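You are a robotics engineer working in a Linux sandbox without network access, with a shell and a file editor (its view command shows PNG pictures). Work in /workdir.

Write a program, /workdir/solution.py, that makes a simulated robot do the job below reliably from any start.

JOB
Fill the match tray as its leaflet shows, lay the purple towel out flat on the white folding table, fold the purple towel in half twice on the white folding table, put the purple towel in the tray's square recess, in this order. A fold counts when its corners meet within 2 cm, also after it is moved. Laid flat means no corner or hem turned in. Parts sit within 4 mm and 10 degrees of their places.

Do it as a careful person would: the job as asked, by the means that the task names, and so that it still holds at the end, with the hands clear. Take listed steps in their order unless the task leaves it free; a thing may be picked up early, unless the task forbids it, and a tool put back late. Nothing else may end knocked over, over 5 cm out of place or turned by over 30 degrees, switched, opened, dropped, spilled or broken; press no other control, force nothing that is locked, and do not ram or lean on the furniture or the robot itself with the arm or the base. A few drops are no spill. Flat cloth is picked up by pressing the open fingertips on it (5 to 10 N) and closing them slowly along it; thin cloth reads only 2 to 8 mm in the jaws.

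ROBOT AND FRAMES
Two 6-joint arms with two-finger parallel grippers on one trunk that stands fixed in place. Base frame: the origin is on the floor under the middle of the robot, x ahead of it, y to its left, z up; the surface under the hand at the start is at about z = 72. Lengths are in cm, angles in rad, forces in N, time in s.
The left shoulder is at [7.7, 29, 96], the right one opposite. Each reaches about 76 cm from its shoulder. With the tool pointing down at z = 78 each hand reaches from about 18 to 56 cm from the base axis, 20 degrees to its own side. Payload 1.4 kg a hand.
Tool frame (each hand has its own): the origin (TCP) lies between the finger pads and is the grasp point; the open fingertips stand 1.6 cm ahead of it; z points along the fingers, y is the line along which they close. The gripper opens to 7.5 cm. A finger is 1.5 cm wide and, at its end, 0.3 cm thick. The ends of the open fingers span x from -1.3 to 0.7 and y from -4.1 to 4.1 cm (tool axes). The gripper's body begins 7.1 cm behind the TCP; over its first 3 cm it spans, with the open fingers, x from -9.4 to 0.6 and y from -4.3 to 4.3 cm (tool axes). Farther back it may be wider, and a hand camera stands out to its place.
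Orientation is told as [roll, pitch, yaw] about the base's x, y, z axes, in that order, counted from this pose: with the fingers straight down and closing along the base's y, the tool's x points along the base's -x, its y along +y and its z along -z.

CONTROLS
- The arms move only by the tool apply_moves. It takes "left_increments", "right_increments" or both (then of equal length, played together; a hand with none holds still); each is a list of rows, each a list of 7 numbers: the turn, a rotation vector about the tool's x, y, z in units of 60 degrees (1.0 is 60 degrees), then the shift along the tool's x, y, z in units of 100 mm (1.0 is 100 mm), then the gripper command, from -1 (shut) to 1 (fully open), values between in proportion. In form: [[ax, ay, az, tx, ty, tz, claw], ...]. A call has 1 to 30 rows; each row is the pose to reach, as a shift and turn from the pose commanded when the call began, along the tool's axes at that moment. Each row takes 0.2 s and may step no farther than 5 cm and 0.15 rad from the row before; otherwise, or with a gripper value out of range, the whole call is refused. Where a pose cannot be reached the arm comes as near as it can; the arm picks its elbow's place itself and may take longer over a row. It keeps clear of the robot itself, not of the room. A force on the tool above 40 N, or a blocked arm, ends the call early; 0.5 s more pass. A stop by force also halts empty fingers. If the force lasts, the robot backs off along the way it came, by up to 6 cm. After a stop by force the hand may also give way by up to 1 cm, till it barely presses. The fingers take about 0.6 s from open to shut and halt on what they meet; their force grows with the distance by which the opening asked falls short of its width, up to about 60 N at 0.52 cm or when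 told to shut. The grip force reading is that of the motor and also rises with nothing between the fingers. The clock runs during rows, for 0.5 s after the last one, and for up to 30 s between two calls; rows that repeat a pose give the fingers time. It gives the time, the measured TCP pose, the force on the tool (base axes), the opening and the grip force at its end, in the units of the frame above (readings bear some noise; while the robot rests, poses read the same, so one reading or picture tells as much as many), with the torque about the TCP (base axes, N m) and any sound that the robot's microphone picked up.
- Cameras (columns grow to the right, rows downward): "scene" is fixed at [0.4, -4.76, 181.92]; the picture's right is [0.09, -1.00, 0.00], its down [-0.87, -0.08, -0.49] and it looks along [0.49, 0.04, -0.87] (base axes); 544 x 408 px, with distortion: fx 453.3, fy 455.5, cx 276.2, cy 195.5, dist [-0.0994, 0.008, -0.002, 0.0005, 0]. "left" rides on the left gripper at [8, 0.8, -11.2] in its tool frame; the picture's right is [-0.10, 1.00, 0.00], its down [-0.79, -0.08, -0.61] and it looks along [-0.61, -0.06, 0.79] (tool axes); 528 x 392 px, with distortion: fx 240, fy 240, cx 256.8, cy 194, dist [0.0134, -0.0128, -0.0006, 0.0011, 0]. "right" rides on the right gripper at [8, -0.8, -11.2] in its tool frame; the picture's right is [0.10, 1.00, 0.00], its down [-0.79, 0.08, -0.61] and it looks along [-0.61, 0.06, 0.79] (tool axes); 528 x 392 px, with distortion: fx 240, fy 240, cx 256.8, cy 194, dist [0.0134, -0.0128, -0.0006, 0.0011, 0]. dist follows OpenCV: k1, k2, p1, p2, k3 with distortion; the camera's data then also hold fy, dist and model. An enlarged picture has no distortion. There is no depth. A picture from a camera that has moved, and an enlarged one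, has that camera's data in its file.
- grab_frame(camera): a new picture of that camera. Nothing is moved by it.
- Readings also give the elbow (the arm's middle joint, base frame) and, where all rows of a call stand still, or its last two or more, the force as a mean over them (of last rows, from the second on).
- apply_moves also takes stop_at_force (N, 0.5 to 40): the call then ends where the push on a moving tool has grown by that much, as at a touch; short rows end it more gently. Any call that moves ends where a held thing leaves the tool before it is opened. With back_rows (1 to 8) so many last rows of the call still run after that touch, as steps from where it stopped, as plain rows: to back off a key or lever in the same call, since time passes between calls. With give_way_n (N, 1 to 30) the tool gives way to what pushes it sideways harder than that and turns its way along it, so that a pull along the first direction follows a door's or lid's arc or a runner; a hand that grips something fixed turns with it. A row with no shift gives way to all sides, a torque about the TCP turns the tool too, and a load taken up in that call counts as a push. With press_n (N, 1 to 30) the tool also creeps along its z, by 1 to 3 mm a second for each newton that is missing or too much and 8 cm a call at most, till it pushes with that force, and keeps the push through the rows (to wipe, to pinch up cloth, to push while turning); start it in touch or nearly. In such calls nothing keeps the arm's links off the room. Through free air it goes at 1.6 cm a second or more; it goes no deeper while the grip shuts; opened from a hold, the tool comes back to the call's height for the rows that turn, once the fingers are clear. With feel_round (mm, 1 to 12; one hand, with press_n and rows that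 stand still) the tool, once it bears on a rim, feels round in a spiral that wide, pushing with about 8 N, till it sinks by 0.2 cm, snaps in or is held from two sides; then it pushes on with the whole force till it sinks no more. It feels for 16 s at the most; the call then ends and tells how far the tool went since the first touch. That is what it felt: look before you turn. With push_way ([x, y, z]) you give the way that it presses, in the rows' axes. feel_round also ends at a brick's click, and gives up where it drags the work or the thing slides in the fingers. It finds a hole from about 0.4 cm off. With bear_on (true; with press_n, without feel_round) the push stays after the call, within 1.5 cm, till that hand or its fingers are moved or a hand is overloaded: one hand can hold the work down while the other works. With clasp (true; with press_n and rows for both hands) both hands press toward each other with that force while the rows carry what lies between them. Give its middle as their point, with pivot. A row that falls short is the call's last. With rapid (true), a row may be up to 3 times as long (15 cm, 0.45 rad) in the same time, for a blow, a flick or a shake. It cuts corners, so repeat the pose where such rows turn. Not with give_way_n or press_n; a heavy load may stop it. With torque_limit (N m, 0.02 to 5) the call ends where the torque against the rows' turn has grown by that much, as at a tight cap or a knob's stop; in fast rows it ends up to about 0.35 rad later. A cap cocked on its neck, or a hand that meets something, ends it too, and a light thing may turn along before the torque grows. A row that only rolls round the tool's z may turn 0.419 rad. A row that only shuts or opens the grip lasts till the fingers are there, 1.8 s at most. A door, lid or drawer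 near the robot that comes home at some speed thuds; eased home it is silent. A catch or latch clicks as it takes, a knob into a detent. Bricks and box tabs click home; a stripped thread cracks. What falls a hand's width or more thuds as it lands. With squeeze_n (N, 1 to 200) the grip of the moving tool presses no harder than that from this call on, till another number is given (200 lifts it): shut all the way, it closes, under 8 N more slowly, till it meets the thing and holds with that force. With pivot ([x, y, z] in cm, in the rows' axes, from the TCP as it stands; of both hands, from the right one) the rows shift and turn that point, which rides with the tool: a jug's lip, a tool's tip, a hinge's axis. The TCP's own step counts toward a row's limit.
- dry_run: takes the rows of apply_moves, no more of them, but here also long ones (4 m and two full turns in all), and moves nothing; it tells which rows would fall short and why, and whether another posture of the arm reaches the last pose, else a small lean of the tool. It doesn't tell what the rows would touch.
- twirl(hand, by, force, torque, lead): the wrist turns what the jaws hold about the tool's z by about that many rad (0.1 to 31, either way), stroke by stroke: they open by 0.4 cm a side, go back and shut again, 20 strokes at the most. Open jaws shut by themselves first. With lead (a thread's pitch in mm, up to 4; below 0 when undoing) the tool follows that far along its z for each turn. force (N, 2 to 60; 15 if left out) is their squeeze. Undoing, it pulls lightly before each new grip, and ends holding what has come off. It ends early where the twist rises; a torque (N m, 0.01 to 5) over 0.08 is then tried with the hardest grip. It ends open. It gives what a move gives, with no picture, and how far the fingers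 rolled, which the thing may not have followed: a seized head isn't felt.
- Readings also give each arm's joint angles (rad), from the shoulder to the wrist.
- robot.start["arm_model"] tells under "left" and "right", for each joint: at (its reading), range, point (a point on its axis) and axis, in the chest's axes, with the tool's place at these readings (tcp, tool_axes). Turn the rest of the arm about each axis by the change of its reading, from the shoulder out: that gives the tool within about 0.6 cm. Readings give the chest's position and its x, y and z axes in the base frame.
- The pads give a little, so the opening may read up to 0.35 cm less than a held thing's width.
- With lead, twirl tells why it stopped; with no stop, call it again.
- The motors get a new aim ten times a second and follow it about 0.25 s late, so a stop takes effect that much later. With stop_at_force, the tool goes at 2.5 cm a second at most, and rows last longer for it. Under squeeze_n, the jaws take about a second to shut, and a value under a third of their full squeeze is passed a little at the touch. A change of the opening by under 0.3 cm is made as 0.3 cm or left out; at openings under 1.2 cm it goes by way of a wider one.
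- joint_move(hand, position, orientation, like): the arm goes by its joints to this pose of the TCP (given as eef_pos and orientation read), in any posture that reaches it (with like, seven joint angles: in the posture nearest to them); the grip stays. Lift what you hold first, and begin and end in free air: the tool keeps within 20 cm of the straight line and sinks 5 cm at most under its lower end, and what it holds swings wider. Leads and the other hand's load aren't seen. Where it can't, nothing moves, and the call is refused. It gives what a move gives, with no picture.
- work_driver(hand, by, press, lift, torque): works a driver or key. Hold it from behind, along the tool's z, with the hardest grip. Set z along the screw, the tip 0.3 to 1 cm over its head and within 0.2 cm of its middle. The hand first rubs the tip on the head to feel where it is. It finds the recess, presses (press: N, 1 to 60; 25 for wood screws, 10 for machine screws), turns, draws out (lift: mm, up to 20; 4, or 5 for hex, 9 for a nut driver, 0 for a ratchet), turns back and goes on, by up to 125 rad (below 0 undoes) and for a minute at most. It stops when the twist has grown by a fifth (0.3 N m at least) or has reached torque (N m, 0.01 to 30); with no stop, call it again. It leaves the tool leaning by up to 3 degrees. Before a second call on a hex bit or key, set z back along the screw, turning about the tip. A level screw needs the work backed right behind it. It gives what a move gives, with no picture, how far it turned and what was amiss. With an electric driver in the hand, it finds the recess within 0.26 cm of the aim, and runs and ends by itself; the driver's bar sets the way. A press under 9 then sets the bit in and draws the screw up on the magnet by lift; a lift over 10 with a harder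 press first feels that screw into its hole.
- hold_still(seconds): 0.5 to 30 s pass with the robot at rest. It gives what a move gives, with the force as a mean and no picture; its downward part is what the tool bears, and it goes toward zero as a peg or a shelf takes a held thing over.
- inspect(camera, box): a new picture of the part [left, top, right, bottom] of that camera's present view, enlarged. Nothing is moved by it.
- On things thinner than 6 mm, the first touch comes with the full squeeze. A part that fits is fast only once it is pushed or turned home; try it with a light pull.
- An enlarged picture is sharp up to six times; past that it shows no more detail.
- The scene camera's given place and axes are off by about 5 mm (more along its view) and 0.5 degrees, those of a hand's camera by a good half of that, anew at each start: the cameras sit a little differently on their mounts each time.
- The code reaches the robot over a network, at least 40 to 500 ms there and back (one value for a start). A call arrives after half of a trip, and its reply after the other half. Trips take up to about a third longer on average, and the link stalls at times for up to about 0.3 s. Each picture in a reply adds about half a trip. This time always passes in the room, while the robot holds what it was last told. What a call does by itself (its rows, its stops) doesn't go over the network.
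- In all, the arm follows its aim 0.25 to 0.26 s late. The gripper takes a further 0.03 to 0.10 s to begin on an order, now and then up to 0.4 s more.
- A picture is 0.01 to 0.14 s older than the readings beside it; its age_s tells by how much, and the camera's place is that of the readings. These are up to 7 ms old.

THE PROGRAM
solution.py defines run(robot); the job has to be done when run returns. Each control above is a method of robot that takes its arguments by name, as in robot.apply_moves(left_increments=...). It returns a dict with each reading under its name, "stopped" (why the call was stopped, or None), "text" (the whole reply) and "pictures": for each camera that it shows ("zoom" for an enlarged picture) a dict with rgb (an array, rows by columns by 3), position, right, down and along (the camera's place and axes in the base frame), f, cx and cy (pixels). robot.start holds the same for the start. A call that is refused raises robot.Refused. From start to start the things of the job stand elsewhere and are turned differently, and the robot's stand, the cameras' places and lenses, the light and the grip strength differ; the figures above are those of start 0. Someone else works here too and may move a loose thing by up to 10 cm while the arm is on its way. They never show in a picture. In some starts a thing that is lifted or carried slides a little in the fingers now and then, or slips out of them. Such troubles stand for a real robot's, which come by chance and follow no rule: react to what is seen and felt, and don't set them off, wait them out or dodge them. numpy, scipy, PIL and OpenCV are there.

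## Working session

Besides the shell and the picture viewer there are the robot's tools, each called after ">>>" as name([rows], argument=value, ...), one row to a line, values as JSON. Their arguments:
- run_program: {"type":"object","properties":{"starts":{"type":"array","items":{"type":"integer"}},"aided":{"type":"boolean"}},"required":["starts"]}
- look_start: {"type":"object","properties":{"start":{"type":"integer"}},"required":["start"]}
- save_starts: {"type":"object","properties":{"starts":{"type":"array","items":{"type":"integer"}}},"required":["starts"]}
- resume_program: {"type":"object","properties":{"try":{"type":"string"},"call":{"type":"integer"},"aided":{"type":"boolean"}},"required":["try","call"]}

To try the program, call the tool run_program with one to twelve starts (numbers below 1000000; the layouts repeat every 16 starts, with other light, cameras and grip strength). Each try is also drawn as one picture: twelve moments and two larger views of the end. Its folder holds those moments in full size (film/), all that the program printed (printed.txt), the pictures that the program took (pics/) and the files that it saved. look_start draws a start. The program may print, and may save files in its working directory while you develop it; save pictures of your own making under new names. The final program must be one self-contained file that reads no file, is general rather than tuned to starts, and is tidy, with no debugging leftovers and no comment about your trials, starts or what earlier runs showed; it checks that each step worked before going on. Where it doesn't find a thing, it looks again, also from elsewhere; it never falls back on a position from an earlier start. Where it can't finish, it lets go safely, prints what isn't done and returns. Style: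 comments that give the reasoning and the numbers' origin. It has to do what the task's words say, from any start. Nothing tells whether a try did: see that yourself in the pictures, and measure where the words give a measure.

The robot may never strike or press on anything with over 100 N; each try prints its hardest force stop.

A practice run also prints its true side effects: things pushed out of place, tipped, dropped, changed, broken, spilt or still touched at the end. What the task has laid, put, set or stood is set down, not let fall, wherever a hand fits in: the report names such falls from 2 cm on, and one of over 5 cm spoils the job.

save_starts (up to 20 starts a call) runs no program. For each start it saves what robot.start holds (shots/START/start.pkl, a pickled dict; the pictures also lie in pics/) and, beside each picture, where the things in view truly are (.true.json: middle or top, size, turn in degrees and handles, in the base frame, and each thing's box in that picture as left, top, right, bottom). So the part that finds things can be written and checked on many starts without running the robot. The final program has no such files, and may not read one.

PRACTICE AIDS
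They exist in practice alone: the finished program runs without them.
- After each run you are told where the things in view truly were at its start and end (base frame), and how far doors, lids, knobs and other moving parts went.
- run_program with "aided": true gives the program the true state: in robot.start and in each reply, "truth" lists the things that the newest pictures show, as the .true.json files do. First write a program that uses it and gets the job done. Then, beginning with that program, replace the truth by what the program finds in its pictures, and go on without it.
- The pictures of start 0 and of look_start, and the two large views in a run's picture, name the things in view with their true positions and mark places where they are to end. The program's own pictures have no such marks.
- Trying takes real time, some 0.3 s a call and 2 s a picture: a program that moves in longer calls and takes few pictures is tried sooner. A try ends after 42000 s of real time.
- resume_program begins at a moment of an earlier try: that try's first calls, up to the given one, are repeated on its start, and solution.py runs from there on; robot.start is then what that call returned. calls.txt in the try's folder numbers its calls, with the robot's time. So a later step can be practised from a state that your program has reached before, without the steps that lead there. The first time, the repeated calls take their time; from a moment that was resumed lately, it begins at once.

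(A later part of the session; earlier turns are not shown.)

View /workdir/tmp/a.png

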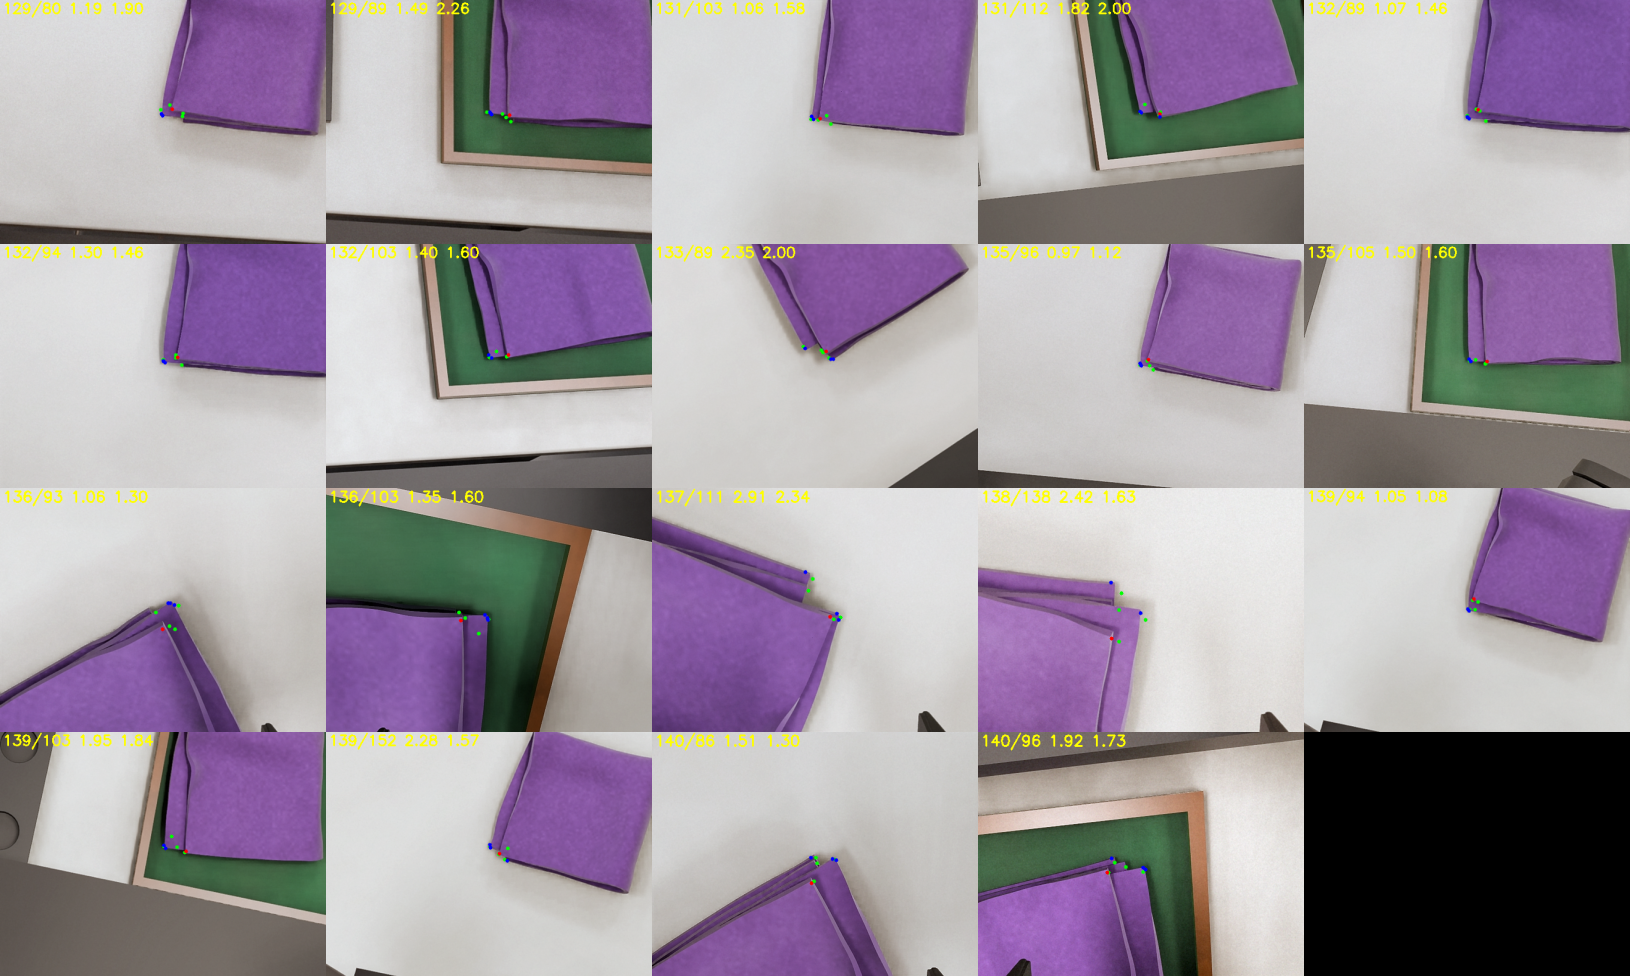

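```bash
cd /workdir && ls src tmp | head -100 && wc -l src/*.py && cat src/10_base.py
```

```text
src:
10_base.py
20_rig.py
30_tray.py
40_parts.py
50_fill.py
60_outline.py
70_cloth.py
80_towel.py
90_main.py
base.py
dev.py
dev2.py

tmp:
a.png
a3.py
a9.py
b.png
c1.py
c1_a.pkl
c1_b.pkl
c2.py
c3.py
c4.py
c4_a.pkl
c4_b.pkl
c5.pkl
c5.py
c6.py
c7.py
cal.pkl
cal2.pkl
cc.py
col.py
cs.py
cu.py
e1.py
e2.py
e3.py
e4.py
e5.py
e6.py
e7.py
e8.py
e9.py
ed.py
f1.py
f2.py
f7.py
fa.py
fd.py
fe.py
fits.pkl
fo.py
hooks.py
k1.py
k2.py
lay.py
lib.py
m0.png
m1.png
m2.png
m3.png
mc.py
mc2.py
mock.py
mont.py
o1
o2
oc.py
old_60_cloth.py
old_70_towel.py
p1.py
p13a.py
p14a.py
p14b.py
p2.py
p3.py
p4.py
p5.py
p6.py
pl.py
pm.py
q.py
q1.py
q2.py
q3.py
q4.py
q5.py
res.py
rounds.py
s1.py
s2.py
sc.py
sh.py
sheet.py
side.py
sl.py
sm.py
   227 src/10_base.py
   331 src/20_rig.py
   364 src/30_tray.py
   206 src/40_parts.py
   566 src/50_fill.py
   148 src/60_outline.py
   311 src/70_cloth.py
   422 src/80_towel.py
    34 src/90_main.py
   111 src/base.py
    46 src/dev.py
    90 src/dev2.py
  2856 total
"""Fill the match tray, lay the towel flat, fold it twice and put it in the tray's recess.

Lengths are in cm and angles in rad, in the base frame. The program first calibrates both arms and all three
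cameras on the empty tray. After that it finds every thing afresh before it touches it, and looks at the result
of every step.
"""
import copy
import functools
import heapq
import itertools
import math

import cv2
import numpy as np
from scipy.ndimage import gaussian_filter, gaussian_filter1d, median_filter, minimum_filter1d
from scipy.optimize import least_squares
from scipy.spatial.distance import cdist
from scipy.spatial.transform import Rotation

TABLE = 72.0                        # height of the table top, as the task gives it
UP = np.array([0.0, 0.0, 1.0])
DOWN = np.diag([-1.0, 1.0, -1.0])   # the tool's axes with the fingers straight down
SIDES = ('left', 'right')
DEG = math.pi / 180


class Trouble(Exception):
    """A step did not work out; the text says which."""


# ---------------------------------------------------------------------------------------------------- geometry

def norm(v):
    return float(np.linalg.norm(v))


def unit(v):
    return np.asarray(v, float) / max(norm(v), 1e-9)


def wrap(angle, period=2 * math.pi):
    return (angle + period / 2) % period - period / 2


def rot(vector):
    return cv2.Rodrigues(np.array(vector, float))[0]


def rotvec(matrix):
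    return Rotation.from_matrix(matrix).as_rotvec()


def at(point, z):
    """The point moved to the height z."""
    return np.array([point[0], point[1], z], float)


def heading(v):
    return math.atan2(v[1], v[0])


def toward(angle):
    return np.array([math.cos(angle), math.sin(angle), 0.0])


def attitude(yaw, tilt=0.0):
    """Tool axes with the jaws level, the fingers leaning by tilt from straight down toward the heading yaw."""
    return rot([0, 0, yaw]) @ rot([0, -tilt, 0]) @ DOWN


def hand_yaw(R):
    return heading(R[:, 1]) - math.pi / 2


# -------------------------------------------------------------------------------------------------- kinematics
# The lengths and ranges are those of robot.start["arm_model"], put into closed form: turret, shoulder, elbow,
# wrist pitch, wrist swing and roll. The TCP lies HAND_OFFSET beside the roll axis.

SHOULDER = {'left': np.array([6.0, 30.0, 96.0]), 'right': np.array([6.0, -30.0, 96.0])}
TURRET, UPPER, FORE, FORE_BEND, WRIST, HAND, HAND_OFFSET = 2.0, 26.4, 25.23, 0.2403, 7.4, 16.63, 4.4
LIMITS = np.array([[-2.5, 2.5], [-1.535, 2.059], [0.035, 3.054], [-1.535, 1.535], [-1.535, 1.535], [-2.059, 2.059]])


def solve(side, p, R):
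    """The joint angles for a tool pose, and how far the arm is stretched (1 is straight)."""
    x, z = R[:, 0], R[:, 2]
    w = p - HAND_OFFSET * x - HAND * z - SHOULDER[side]
    turret = math.atan2(w[1], w[0])
    c, s = math.cos(turret), math.sin(turret)
    pitch = math.atan2(z[0] * c + z[1] * s, z[2]) % (2 * math.pi)
    swing = math.asin(max(-1.0, min(1.0, z[1] * c - z[0] * s)))
    r = w[0] * c + w[1] * s - TURRET - WRIST * math.sin(pitch)
    h = w[2] - WRIST * math.cos(pitch)
    d = math.hypot(r, h)
    bend = math.acos(max(-1.0, min(1.0, (d * d - UPPER ** 2 - FORE ** 2) / (2 * UPPER * FORE))))
    shoulder = math.atan2(r, h) - math.atan2(FORE * math.sin(bend), UPPER + FORE * math.cos(bend))
    elbow = bend + FORE_BEND
    axis = np.array([c * math.cos(pitch), s * math.cos(pitch), -math.sin(pitch)])
    roll = math.atan2(-(axis @ R[:, 1]), axis @ x)
    return np.array([turret, shoulder, elbow, wrap(pitch - shoulder - elbow), swing, roll]), d / (UPPER + FORE)


def skeleton(side, q):
    """Shoulder, elbow, wrist, the root of the hand and the TCP as points, and the tool's axes."""
    out = toward(q[0])
    points = [SHOULDER[side] + TURRET * out]
    for length, angle in (UPPER, q[1]), (FORE, q[1] + q[2] - FORE_BEND), (WRIST, q[1] + q[2] + q[3]):
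        points.append(points[-1] + length * (out * math.sin(angle) + UP * math.cos(angle)))
    R = rot([0, 0, q[0]]) @ rot([0, q[1] + q[2] + q[3], 0]) @ rot([-q[4], 0, 0]) @ rot([0, 0, q[5]])
    return np.array(points + [points[-1] + HAND * R[:, 2] + HAND_OFFSET * R[:, 0]]), R


def forward(side, q):
    points, R = skeleton(side, q)
    return points[-1], R


def ease(t):
    return 0.3 * t + 0.7 * t * t * (3 - 2 * t)


def glide(start, end, step=3.0, rows=1):
    """Rows (place, axes, opening) along the straight line between two such poses, eased at both ends.

    step is the mean travel in a row of 0.2 s; the ease makes the fastest row 1.35 times as long.
    """
    turn = rotvec(start[1].T @ end[1])
    n = max(rows, math.ceil(norm(end[0] - start[0]) / step), math.ceil(norm(turn) / min(0.095, step / 15)))
    return [(start[0] + t * (end[0] - start[0]), start[1] @ rot(t * turn), start[2] + t * (end[2] - start[2]))
            for t in ease(np.arange(1, n + 1) / n)]


# ---------------------------------------------------------------------------------------------------- pictures

def table_white(rgb):
    """The colour of the white table in a picture, which is the largest bright grey thing in it."""
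    pixels = rgb.reshape(-1, 3).astype(np.float32)
    low, high = pixels.min(1), pixels.max(1)
    return np.median(pixels[(low >= np.percentile(low, 80)) & (high - low < 0.3 * high)], 0)


def sample(image, pixels, outside=0.0):
    """The image's values at pixel positions of any shape."""
    flat = np.asarray(pixels, np.float32).reshape(-1, 2)
    count = len(flat)
    grid = np.resize(flat, (count // 1000 + 1, 1000, 2))    # remap takes no more than 32767 columns
    values = cv2.remap(image, grid[..., 0], grid[..., 1], cv2.INTER_LINEAR, borderValue=(outside,) * 3)
    return values.reshape((-1,) + image.shape[2:])[:count].reshape(np.shape(pixels)[:-1] + image.shape[2:])


def ramp(values, low, high):
    return np.clip((values - low) / (high - low), 0, 1)


class View:
    """A picture, scaled so that the table is white (1, 1, 1), with the place c and the axes R of its camera."""

    def __init__(self, picture, white):
        self.rgb = picture['rgb'].astype(np.float32) / white
        self.size = np.array(self.rgb.shape[1::-1])
        self.c = np.array(picture['position'], float)
        u, _, v = np.linalg.svd(np.array([picture['right'], picture['down'], picture['along']], float).T)
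        self.R = u @ v
        self.f = float(picture['f'])
        self.K = np.array([[self.f, 0, picture['cx']], [0, picture.get('fy', self.f), picture['cy']], [0, 0, 1.0]])
        self.dist = np.array(picture.get('dist', np.zeros(5)), float)
        self.smooth = cv2.GaussianBlur(self.rgb, (0, 0), 0.7)
        self.hsv = cv2.cvtColor(self.smooth, cv2.COLOR_RGB2HSV)
        self.hidden = np.zeros(self.rgb.shape[:2], np.uint8)    # where the robot itself is in the way

    def moved(self, change):
        """The same picture, its camera turned by change[:3] and shifted by change[3:]."""
        other = copy.copy(self)
        other.R, other.c = rot(change[:3]) @ self.R, self.c + change[3:6]
        return other

    def project(self, points):
        q = (np.asarray(points, float) - self.c) @ self.R
        depth = np.maximum(q[..., 2], 0.5)
        x, y = q[..., 0] / depth, q[..., 1] / depth
        if self.dist.any():
            k1, k2, p1, p2, k3 = self.dist
            r2 = np.minimum(x * x + y * y, 2.2)     # outside the picture the lens polynomial folds back
            g = 1 + r2 * (k1 + r2 * (k2 + r2 * k3))
            x, y = x * g + 2 * p1 * x * y + p2 * (r2 + 2 * x * x), y * g + p1 * (r2 + 2 * y * y) + 2 * p2 * x * y
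        return np.stack([self.K[0, 0] * x + self.K[0, 2], self.K[1, 1] * y + self.K[1, 2]], -1)

    def rays(self, pixels):
        pixels = np.asarray(pixels, float)
        flat = cv2.undistortPoints(pixels.reshape(-1, 1, 2).copy(), self.K, self.dist)[:, 0]
        rays = np.c_[flat, np.ones(len(flat))] @ self.R.T
        return (rays / np.linalg.norm(rays, axis=1, keepdims=True)).reshape(pixels.shape[:-1] + (3,))

    def on_plane(self, pixels, z):
        rays = self.rays(pixels)
        return self.c + rays * ((z - self.c[2]) / np.minimum(rays[..., 2], -1e-3))[..., None]

    def shows(self, pixels, margin=3):
        return ((pixels >= margin) & (pixels <= self.size - 1 - margin)).all(-1)

    def scale(self, point):
        """Pixels per cm at a point."""
        return self.f / max((np.asarray(point) - self.c) @ self.R[:, 2], 1.0)

    def tint(self, hue, spread, saturation, value=0.15):
        """0 to 1 for each pixel: its hue is within spread of hue (degrees), and it is that vivid and bright."""
        h, s, v = cv2.split(self.hsv)
        return (ramp(abs(wrap(h - hue, 360)), spread + 2, spread - 2) * ramp(s, saturation - 0.06, saturation + 0.06)
                * ramp(v, value - 0.04, value + 0.04)).astype(np.float32)


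class Chart:
    """A square grid on a level plane, to look at pictures from straight above. Rows go along x, columns along y."""

    def __init__(self, low, high, cell):
        self.low, self.cell = np.array(low[:2], float), cell
        axes = [np.arange(low[i], high[i], cell) for i in (0, 1)]
        self.xy = np.stack(np.meshgrid(*axes, indexing='ij'), -1)

    def draw(self, view, image, z, outside=0.0):
        return sample(image, view.project(np.dstack([self.xy, np.full(self.xy.shape[:2], z)])), outside)

    def pixels(self, points):
        return ((np.asarray(points)[..., :2] - self.low) / self.cell)[..., ::-1]

    def places(self, pixels):
        return np.asarray(pixels, float)[..., ::-1] * self.cell + self.low
```

```bash
cd /workdir && cat src/80_towel.py
```

```text
# ------------------------------------------------------------------------------------------ the towel's three steps

HANG = 25.5     # fingertips this high over the table hold the towel by two corners just clear of it
# In the second fold the inner layer takes the shorter way, and ends pi * LAYER, 1.7 cm, past the outer one. The first
# fold makes up for most of that: its upper hem lies 0.8 cm short by itself, and is set this far toward the end that stays.
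SHEAR = 0.6
MEET = 1.85     # corners have to meet within 2 cm; pictures overstate their distance by 0.15, give or take 0.2
ROUNDS = 36     # looks at the towel, each followed by one step; a fold that is done again adds about six
ASIDE = 5.0     # a pinch leaves a crease that would curl a corner for good, so hems are pinched this far from their ends


class Figure:
    """The towel lying as an oblong, with the axes ahead and left that are nearest to the robot's own."""

    def __init__(self, corners):
        self.middle = corners.mean(0)
        edges = np.roll(corners, -1, 0) - corners
        self.ahead = max((unit(k * (edges[i] - edges[i + 2])) for i in (0, 1) for k in (1, -1)), key=lambda way: way[0])
        self.left = np.cross(UP, self.ahead)
        self.corners = {(i, j): corners[(corners @ (i * self.ahead + j * self.left)).argmax()]
                        for i in (1, -1) for j in (1, -1)}
        self.depths = [norm(self.corners[1, j] - self.corners[-1, j]) for j in (1, -1)]
        self.widths = [norm(self.corners[i, 1] - self.corners[i, -1]) for i in (1, -1)]

    @staticmethod
    def upright(middle, half, yaw):
        return Figure(square_about(middle, half, yaw)[[0, 2, 3, 1]])

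    def hem(self, i, j, aside=ASIDE, edges=2):
        """The grasp on the far (i = 1) or near (-1) hem, beside its left (j = 1) or right (-1) corner."""
        return Grasp(self.corners[i, j], [i * self.ahead, j * self.left][:edges], 1, aside)

    def side(self, j, layers):
        """The grasp in the middle of a stack's left or right side."""
        return Grasp(self.corners[-1, j], [j * self.left, -self.ahead], layers, np.mean(self.depths) / 2)

    def shows(self, folds):
        """Whether its size is that of the towel after so many folds. A hem that is turned in takes 2 cm or more."""
        return all(TOWEL / 2 - 2.1 < min(sizes) and max(sizes) < TOWEL / 2 + 1.9 if halved else
                   TOWEL - 1.8 < min(sizes) and TOWEL - 1.4 < np.mean(sizes) and max(sizes) < TOWEL + 2
                   for sizes, halved in ((self.depths, folds > 0), (self.widths, folds > 1)))


class Towel:
    """The work on the towel. folds tells how far it has got: None, 0 (laid flat), 1 or 2."""

    def __init__(self, table):
        self.table, self.rig = table, table.rig
        self.hands = dict(zip(self.rig.arms.values(), (1, -1)))     # each arm's own side
        self.middle, self.folds, self.tried = table.tray.point(10, 30, TABLE), None, []
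        area = table.tray.point(0, 44, TABLE)
        views = list(itertools.islice(table.views_of(area, 42), 1))
        self.rig.park(*self.hands, clear=square_about(area, 16))
        self.chart, self.bare = bare_table(self.rig.look(), *views, towel_too=True)
        self.site = self.find_site()

    def room(self, points):
        """How far the bare table reaches around these points."""
        return sample(self.bare, self.chart.pixels(points))

    def find_site(self):
        """The place for the flat towel: on bare table, clear of the shelf, each corner in easy reach of its arm."""
        def cost(site):
            points = square_about(at(site, TABLE), TOWEL / 2, site[2], 9)
            reach = max(norm(points[i, :2] - SHOULDER[side][:2]) for i, side in ((80, 'left'), (72, 'right')))
            # The towel lands up to 2.5 cm off, and on its right a finger has to come down beside it later.
            free = self.room(points).reshape(9, 9)
            return (3 * max(0, 2.5 - free.min()) + 1.5 * max(0, 4.5 - free[:5, 0].min()) + 0.3 * max(0, reach - 54)
                    + 2 * max(0, reach - 61) + max(0, 26.5 - points[:, 0].min()) + 3 * abs(site[2])
                    + max(0, self.table.first_tray.local(points)[:, 0].max() + 5 - LEAFLET))

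        x, y, yaw = min(itertools.product(range(36, 48), range(-10, 36), np.arange(-40, 41, 8) * DEG), key=cost)
        return Figure.upright(np.array([x, y, TABLE]), TOWEL / 2, yaw)

    def see(self):
        """The towel's figure, if it lies as an oblong, and the holds for spreading it.

        The hands' cameras help out where the scene camera shows neither a whole oblong nor a good hold.
        """
        table, rig, holds = self.table, self.rig, []
        rig.park(*self.hands, clear=square_about(self.middle, 16))
        found = towel_middle(rig.look())
        for arm in self.hands:
            found = found or search_with_hand(rig, arm, towel_middle)
        if not found:
            raise Trouble('the towel was not found')
        self.middle = found[0]
        for view in itertools.chain([rig.look(None, square_about(self.middle, 17), 2.0)], table.views_of(self.middle, 42, 25)):
            view.hidden = table.covered(view, table.parts)
            outline = Outline([view], self.middle, 28, 2 ** (self.folds or 0))
            corners = outline.oblong()
            holds += self.holds_for(outline)
            if corners is not None and outline.seen.mean() > 0.93:
                return Figure(corners), holds
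            if self.folds is None and outline.seen.all() and outline.area < 580 and max(holds, default=[0])[0] > 0.5:
                break
        return None, holds

    # ---- laying it flat

    def holds_for(self, outline):
        """Pairs of grasps by which the towel may open out, and single ones, as (promise, a tie-break, grasps).

        Best are two neighbouring corners, a hem's length apart; then a corner and the other end of what shows of its
        hem. Either leaves the two trailing corners free for the next round. A heap can also be towed by one corner,
        which draws it out and into reach, but would spoil a towel that is mostly open. What has been tried promises less.
        """
        tips, count, options = outline.tips(), len(outline.points), []
        towing = 0.03 + ramp(outline.area, 430, 300)

        def beside(i, sense):
            """The grasp on the hem that leaves a tip forward (1) or backward (-1), if enough of that hem shows."""
            corner, run = tips[i][1], outline.hem(i, sense)
            along = unit(at(outline.points[(i + sense * min(run, 80)) % count], TABLE) - corner)
            # A short hem has to leave room for both hands.
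            return run >= 55 and Grasp(corner, [sense * np.cross(along, UP), -along], 1, np.interp(run, (140, 200), (3, ASIDE)))

        corners = {i: Grasp(place, sides) for i, (_, place, sides) in tips.items()}
        for i, (likeness, corner, _) in tips.items():
            options.append((0.1 * towing * likeness, [corners[i]]))
            for j in tips:
                between = tips[j][1] - corner
                if not 12 < norm(between) < TOWEL + 1.5:
                    continue
                # Neighbouring corners have the cloth to one side of them; a hold across the middle leaves it doubled.
                promise = (math.sqrt((likeness + 0.05) * (tips[j][0] + 0.05)) * (0.4 + ramp(norm(between), 20, 24.5))
                           * ramp(cross(unit(between), outline.middle - corner), 0, 5) ** 2)
                for first, second in itertools.product((beside(i, 1), corners[i]), (beside(j, -1), corners[j])):
                    if first and second and promise > 0.02:
                        options.append((promise * (1 - 0.15 * (first.diagonal + second.diagonal)), [first, second]))
            for sense in 1, -1:
                run = outline.hem(i, sense)
                if run >= 100:
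                    first = beside(i, sense)
                    spot = at(outline.points[(i + sense * min(run - 15, round(10 * (TOWEL - ASIDE)))) % count], TABLE)
                    options += [(likeness * run / 380, [first, Grasp(spot, first.sides[:1])]),
                                (towing * likeness * run / 450, [first])]

        def handy(hold):
            """An edge that runs ahead makes one arm reach across the other, above all if it is the towel's left one."""
            spots = [grasp.spot for grasp in hold]
            loss = 0.75 if np.mean(spots, 0)[1] > outline.middle[1] else 0.25
            return (1 - loss * ramp(abs(unit(spots[0] - spots[-1])[0]), 0.8, 0.92)) * 0.85 ** sum(
                norm(spot - old) < 4 for spot in spots for old in self.tried)

        return [(promise * handy(hold), id(hold), hold) for promise, hold in options]

    def plan_spread(self, hold):
        """How the hands can take the towel by these grasps and lay it on the site, never turning it over; or None.

        Returns (cost, their first axes, their last axes, the grasps, the grasps at the end, the way of the laying).
        """
        site, options = self.site, []
        for arms, i in itertools.product(itertools.permutations(self.hands, len(hold)), (1, -1)):
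            starts = {arm: hold[arms.index(arm)] for arm in self.hands if arm in arms}
            left, right = (list(starts.values())[k].point for k in (0, -1))
            ends = {arm: site.hem(i, self.hands[arm], start.aside, len(start.sides)) for arm, start in starts.items()}
            way, plan, extra = i * site.ahead, None, 0.0
            if len(hold) == 1:
                goal = ends[arms[0]].point
                pull = unit(goal - left)
                plan = norm(goal - left) > 10 and transfer(self.table, starts, ends, self.towing, 40, 60)
                # A tow back across the heap would only roll it over; and what trails should end on the site.
                extra = 4 * pull @ hold[0].inward + norm(goal - 14 * pull - site.middle) / 3
            elif i * cross(left - right, self.middle - right) > 0:
                # Cloth on the robot's side of the hands is laid down outward, the hands ending at the far edge.
                # They stay as far apart as they are. One that holds a plain hem takes all of the shortfall.
                loose = [arm for arm, grasp in starts.items() if len(grasp.sides) == 1] or list(starts)
                shortfall = np.subtract(*(math.dist(*(grasp.spot for grasp in each.values())) for each in (ends, starts)))
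                for arm in loose:
                    ends[arm] = ends[arm].shifted(-shortfall / len(loose) * self.hands[arm] * site.left)
                plan = transfer(self.table, starts, ends, functools.partial(self.raising, way), 40, 70)
            if plan:
                options.append((plan[0] + extra, *plan[1:], starts, ends, way))
        return min(options, key=lambda option: option[0], default=None)

    @staticmethod
    def towing(starts, ends):
        """The curve that drags the heap over the table by one corner; sideways at first, to get round the ball rest."""
        return lambda t: {arm: (start + (ends[arm][0] - start) * [t ** 1.6, t, t] + min(3.0, 30 * t, 30 - 30 * t) * UP,
                                blend(R, ends[arm][1], t)) for arm, (start, R) in starts.items()}

    @staticmethod
    def raising(way, starts, ends):
        """The curve from the pinches up to where the towel hangs, ready to be laid down along way to the ends."""
        (middle, across), (goal, onward) = (
            (np.mean(points, 0), (points[0] - points[-1]) * [1, 1, 0])
            for points in ([point for point, _ in stops.values()] for stops in (starts, ends)))
        # The laying is 31 cm long, so that it drags the towel's trailing edge straight; the shelf may cut it short.
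        goal = goal - min(31.0, (goal[0] - 20.5) / max(way[0], 0.1)) * way
        turn = wrap(heading(onward) - heading(across))

        def curve(t):
            centre = at(middle + t * t * (goal - middle), middle[2] + (TABLE + HANG - middle[2]) * t * (2 - t))
            return {arm: (centre + sign * (0.5 - 0.02 * t) * rot([0, 0, t * t * turn]) @ across,
                          blend(starts[arm][1], ends[arm][1], t)) for arm, sign in zip(starts, (1, -1))}

        return curve

    def spread(self, holds):
        """One round of laying flat, by the most promising hold that the arms can take."""
        rig = self.rig
        plan = next(filter(None, (self.plan_spread(hold) for *_, hold in sorted(holds, reverse=True))), None)
        if plan is None:
            raise Trouble('no place on the towel could be reached')
        _, first, last, starts, ends, way = plan
        before, self.tried = self.tried, self.tried + 4 * [grasp.spot for grasp in starts.values()]
        pinch(rig, starts, first)
        stops = {arm: ends[arm].held(R) for arm, R in last.items()}
        route = self.towing if len(starts) == 1 else functools.partial(self.raising, way)
        curve = route({arm: (tip_of(arm), arm.pose[1]) for arm in starts}, stops)
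        follow(rig, curve, 4, 0.0, 0.08)
        self.tried = []
        follow(rig, curve, 18, 0.08)
        if len(starts) == 2:
            self.lay(curve(1.0), stops)
            self.tried = before[-4:] + [tip_of(arm) for arm in ends]
        self.middle = self.site.middle
        release(rig, {arm: end.shifted(tip_of(arm) - stops[arm][0]) for arm, end in ends.items()}, last)

    def lay(self, aloft, stops):
        """Pulls the hanging towel taut, and lays it down, dragging it after the hands to their stops."""
        top, goal = (np.mean([point for point, _ in each.values()], 0) for each in (aloft, stops))

        def hands(centre, span):
            return {arm: (centre + self.hands[arm] * span / 2 * self.site.left, R) for arm, (_, R) in stops.items()}

        span = asked = math.dist(*map(tip_of, stops))
        # The arms are springs: once the cloth is taut they lag, and 8 mm of that is a pull of 2 to 4 N.
        while asked - span < 0.8 and asked < TOWEL + 2:
            asked += 1.3
            follow(self.rig, lambda t: hands(top, span + t * (asked - span)), 3)
            span = math.dist(*map(tip_of, stops))
        # The trailing edge first brushes the table, which flips a curled corner back before it can be caught under.
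        follow(self.rig, lambda t: hands(at(top + min(1.0, t / 0.9) * (goal - top),
                                            TABLE + np.interp(t, (0, 0.3, 0.86, 1), (HANG, HANG - 5, 1.3, 0.5))), span), 26)

    # ---- folding it

    @staticmethod
    def arch(starts, ends):
        """The curve of a fold. It rises at 55 degrees: any steeper, it would pull the half that stays after it."""
        return lambda t: {arm: (start + t * (ends[arm][0] - start)
                                + 0.45 * norm(ends[arm][0] - start) * math.sin(math.pi * t) * UP, blend(R, ends[arm][1], t))
                          for arm, (start, R) in starts.items()}

    def fold(self, figure):
        """Folds the far half onto the near one with both hands, or then the right half onto the left one with one hand.

        The pinched spot goes to its mirror image. Returns False if the arms can't do that where the towel lies.
        """
        rig, ahead, left = self.rig, figure.ahead, figure.left
        if self.folds == 0:
            if self.room(figure.corners[-1, -1] + TOWEL / 4 * ahead) < min(1.2, self.room(self.site.corners[-1, -1]) - 2):
                return False    # the second fold's outer finger would come down on something
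            starts, targets = ({arm: figure.hem(i, j) for arm, j in self.hands.items()} for i in (1, -1))
            # Cloth doesn't shear, so the upper layer can only be set aside by turning it about the crease's middle.
            # A hem that is let go unrolls 2.5 mm past the mirror image.
            across, aims = ahead, {arm: (0.25 + j * SHEAR * (1 - 2 * ASIDE / TOWEL)) * ahead
                                   + SHEAR * (1 - 2 * BITE[1] / TOWEL) * left for arm, j in self.hands.items()}
        else:
            arm = rig.arms['left']
            starts, targets = {arm: figure.side(-1, 2)}, {arm: figure.side(1, 2)}
            # The upper half is laid a little too far: it falls 4 mm short by itself, and as much again on its way to the tray.
            across, aims = left, {arm: 1.35 * left + 0.3 * ahead}
        lift = (2 ** self.folds * LAYER + 0.15) * UP
        plan = transfer(self.table, starts, {arm: target.shifted(lift) for arm, target in targets.items()}, self.arch,
                        30, 9, mirrored=True)
        if not plan:
            return False
        _, first, last = plan
        bites = pinch(rig, starts, first)
        held = {arm: (tip_of(arm), arm.pose[1]) for arm in starts}

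        def ends():
            result = {}
            for arm, target in targets.items():
                p, R = target.pose(last[arm], target.shut)
                spot = target.point + bites[arm] - 2 * (bites[arm] @ across) * across + aims[arm]
                result[arm] = target.shifted(at(spot - p - R @ target.finger(last[arm], target.shut), 0.0) + lift)
            return result

        def curve():
            return self.arch(held, {arm: end.held(last[arm]) for arm, end in ends().items()})

        follow(rig, curve(), 4, 0.0, 0.1)
        follow(rig, curve(), 16, 0.1, 0.8)
        targets = {arm: target.found_by(rig, arm) or target for arm, target in targets.items()}
        follow(rig, curve(), 7, 0.8, 0.98)
        trim(rig, {arm: (*end.pose(last[arm], end.shut), 0.0) for arm, end in ends().items()})
        release(rig, ends(), last)
        self.folds += 1
        return True

    def corners_meet(self, figure):
        """Whether the folded towel's corners lie together, at its near left corner and after one fold also at its right."""
        for j in (1, -1)[:3 - self.folds]:
            corner, diagonal = figure.corners[-1, j], unit(j * figure.left - figure.ahead)
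            self.rig.park(*self.hands, clear=square_about(figure.middle, 16))
            views = itertools.chain([self.rig.look(None, [corner], 6.5)], self.table.views_of(corner, 27, 6.5))
            if next(filter(None, (corner_spread(view, corner, diagonal, 2 ** self.folds) for view in views)), MEET) >= MEET:
                return False
        return True

    # ---- putting it in the tray

    @staticmethod
    def sledging(arm, start, end, scooped, first, last):
        """The curve that draws the packet along behind its raised crease, from the fingertips' pose scooped.

        Hanging free, its layers would swing apart; lying flat, the lowest would drag behind. With the crease 8.5 cm up
        a third of it trails. Over the recess the crease comes down steeply, so that the corners stay where they are.
        """
        (origin, R0), (goal, R1) = scooped, end.held(last)
        high = at(goal + 2 * end.inward, TABLE + 8.5)
        length = norm(high - origin)
        knots = np.array([origin, origin - length / 4 * start.inward, high + length / 2 * end.inward, high])

        def curve(t):
            if t > 0.8:
                down = (t - 0.8) / 0.2
                return {arm: (high + (goal - high) * [down ** 2, down ** 2, down], R1)}
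            t /= 0.8
            place = np.array([(1 - t) ** 3, 3 * t * (1 - t) ** 2, 3 * t * t * (1 - t), t ** 3]) @ knots
            gone = norm((place - origin)[:2])
            R = blend(blend(R0, start.held(first)[1], ramp(gone, 2, 10)), R1, ramp(t, 0.25, 0.75))
            return {arm: (at(place, np.interp(gone, (0, 6), (origin[2], high[2]))), R)}

        return curve

    def plan_stow(self, arm, figure):
        """The grasps and the hand's axes at both ends of the packet's way, as (start, end, first, last).

        The hand takes the last crease 3.5 cm from the hems, which keeps the layers from rolling over each other there.
        Its tilt, and the packet's place and turn in the recess, are chosen so that it passes between shelf and balls.
        """
        table, tray, yaw = self.table, self.table.tray, heading(figure.ahead)
        start = Grasp(figure.corners[-1, -1], [-figure.left, -figure.ahead], 4, 3.5)
        for tilt, shift, skew in sorted(itertools.product(range(-4, 37, 4), np.arange(-3, 5) * 0.5, range(-8, 13, 4)),
                                        key=lambda choice: norm(np.subtract(choice, (2, 0, 0)) / (8, 1, 6))):
            turn = rot([0, 0, tray.yaw + skew * DEG - yaw])
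            # The crease is let go 9 mm up, with the packet a little left of the middle: it unrolls to the right.
            end = Grasp(tray.point(RECESS_U + shift, 0.8, TRAY_FLOOR + 0.9) + turn @ (start.point - figure.middle),
                        [turn @ side for side in start.sides], 4, start.aside)
            first, last = attitude(yaw, tilt * DEG), attitude(tray.yaw + skew * DEG, tilt * DEG)
            (p, R, _), (place, axes) = start.scooping(first, 2.2, 1.1), end.pose(last, end.shut)
            poses = [(p, R, 1.1), start.scooping(first, -1.2, 4.0), (place, axes, 3.0)]
            poses += [(place - 3 * end.inward + lift * UP, axes, 3.0) for lift in (1, HOVER)]
            if (all(arm.slack(p, R) > 0.02 and table.clearance(p + gripper_points(arm, gap) @ R.T, None, False) > 0.5
                    for p, R, gap in poses)
                    and passable(table, self.sledging(arm, start, end, (p + R @ pad(R), R), first, last))):
                return start, end, first, last
        raise Trouble('the recess is out of reach')

    def stow(self, figure):
        """Takes the packet by its last crease, where no layer can slip out, and lays it in the recess."""
        table, rig, arm = self.table, self.rig, self.rig.arms['right']
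        pose = table.lookout(arm, table.tray.point(0, 0), 34)
        if pose:
            rig.go(arm, *pose, OPEN)
            table.update_tray(arm)
        start, end, first, last = self.plan_stow(arm, figure)
        scoop(rig, arm, start, first)
        curve = self.sledging(arm, start, end, (tip_of(arm), arm.pose[1]), first, last)
        for rows, *part in (8, 0.0, 0.12), (30, 0.12, 0.8), (14, 0.8, 1.0):
            follow(rig, curve, rows, *part)
        unscoop(rig, arm, end)
        self.middle = table.tray.point(RECESS_U, 0, TRAY_FLOOR)

    def stowed(self):
        """Whether a hand's picture shows the packet inside the recess, as small as before and with its corners together."""
        for view in self.table.views_of(self.middle, 30, 13):
            outline = Outline([self.table.measure_tray(view) or view], self.middle, 16, 4)
            if outline.area > 100 and outline.seen.mean() > 0.9:
                inside = self.table.tray.local(np.c_[outline.points, np.zeros(len(outline.points))])[:, :2] - (RECESS_U, 0)
                box = cv2.boxPoints(cv2.minAreaRect(outline.points.astype(np.float32)))
                figure = Figure(np.c_[box, np.full(4, TRAY_FLOOR)])
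                return ((abs(inside) < np.add(RECESS_HALF, 0.3)).all() and max(figure.depths + figure.widths) < TOWEL / 2 + 3
                        and self.corners_meet(figure))
        return False

    def put_down(self):
        """After a mishap: whatever the shut jaws may still hold is laid down across the site, and let go."""
        rig, site = self.rig, self.site
        arms = [arm for arm in self.hands if arm.opening == 0]
        if not arms:
            return
        tips = {arm: tip_of(arm) for arm in arms}
        middle = np.mean(list(tips.values()), 0)
        if middle[2] > TABLE + 7:
            side = math.copysign(1, (middle - site.middle) @ site.ahead)
            for place in at(site.middle + 5 * side * site.ahead, middle[2]), at(site.middle - 8 * side * site.ahead, TABLE + 2):
                rig.move(in_step({arm: (*tip_pose(arm, at(tips[arm] - middle + place, place[2]), arm.pose[1]), 0.0)
                                  for arm in arms}, 2.0), touching=True)
        else:
            rig.move(in_step({arm: (*tip_pose(arm, at(tips[arm], min(tips[arm][2], TABLE + 3)), arm.pose[1]), 0.0)
                              for arm in arms}, 1.0), touching=True)
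        # A rolled hand rises as it opens, or its lower finger would push on the table.
        for rises in {arm: 2.3 * abs(arm.pose[1][2, 1]) for arm in arms}, dict.fromkeys(arms, HOVER):
            rig.move(in_step({arm: (arm.pose[0] + rises[arm] * UP, arm.pose[1], 4.5) for arm in arms}, 0.8), touching=True)

    def work(self):
        """Looks, and does the next step that the towel's shape allows. A shape that is wrong is laid flat anew."""
        for _ in range(ROUNDS):
            figure, holds = self.see()
            self.folds = next((folds for folds in (self.folds or 0, 0) if figure and figure.shows(folds)), None)
            try:
                if self.folds and not self.corners_meet(figure):
                    self.folds = None
                if self.folds == 2:
                    self.stow(figure)
                    if self.stowed():
                        return
                    self.folds = None
                elif self.folds is None or not self.fold(figure):
                    self.folds = None
                    self.spread(holds)
            except (Mishap, self.rig.robot.Refused):
                self.put_down()
        raise Trouble('the towel would not ' + ('lie flat' if self.folds is None else 'stay folded'))
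```

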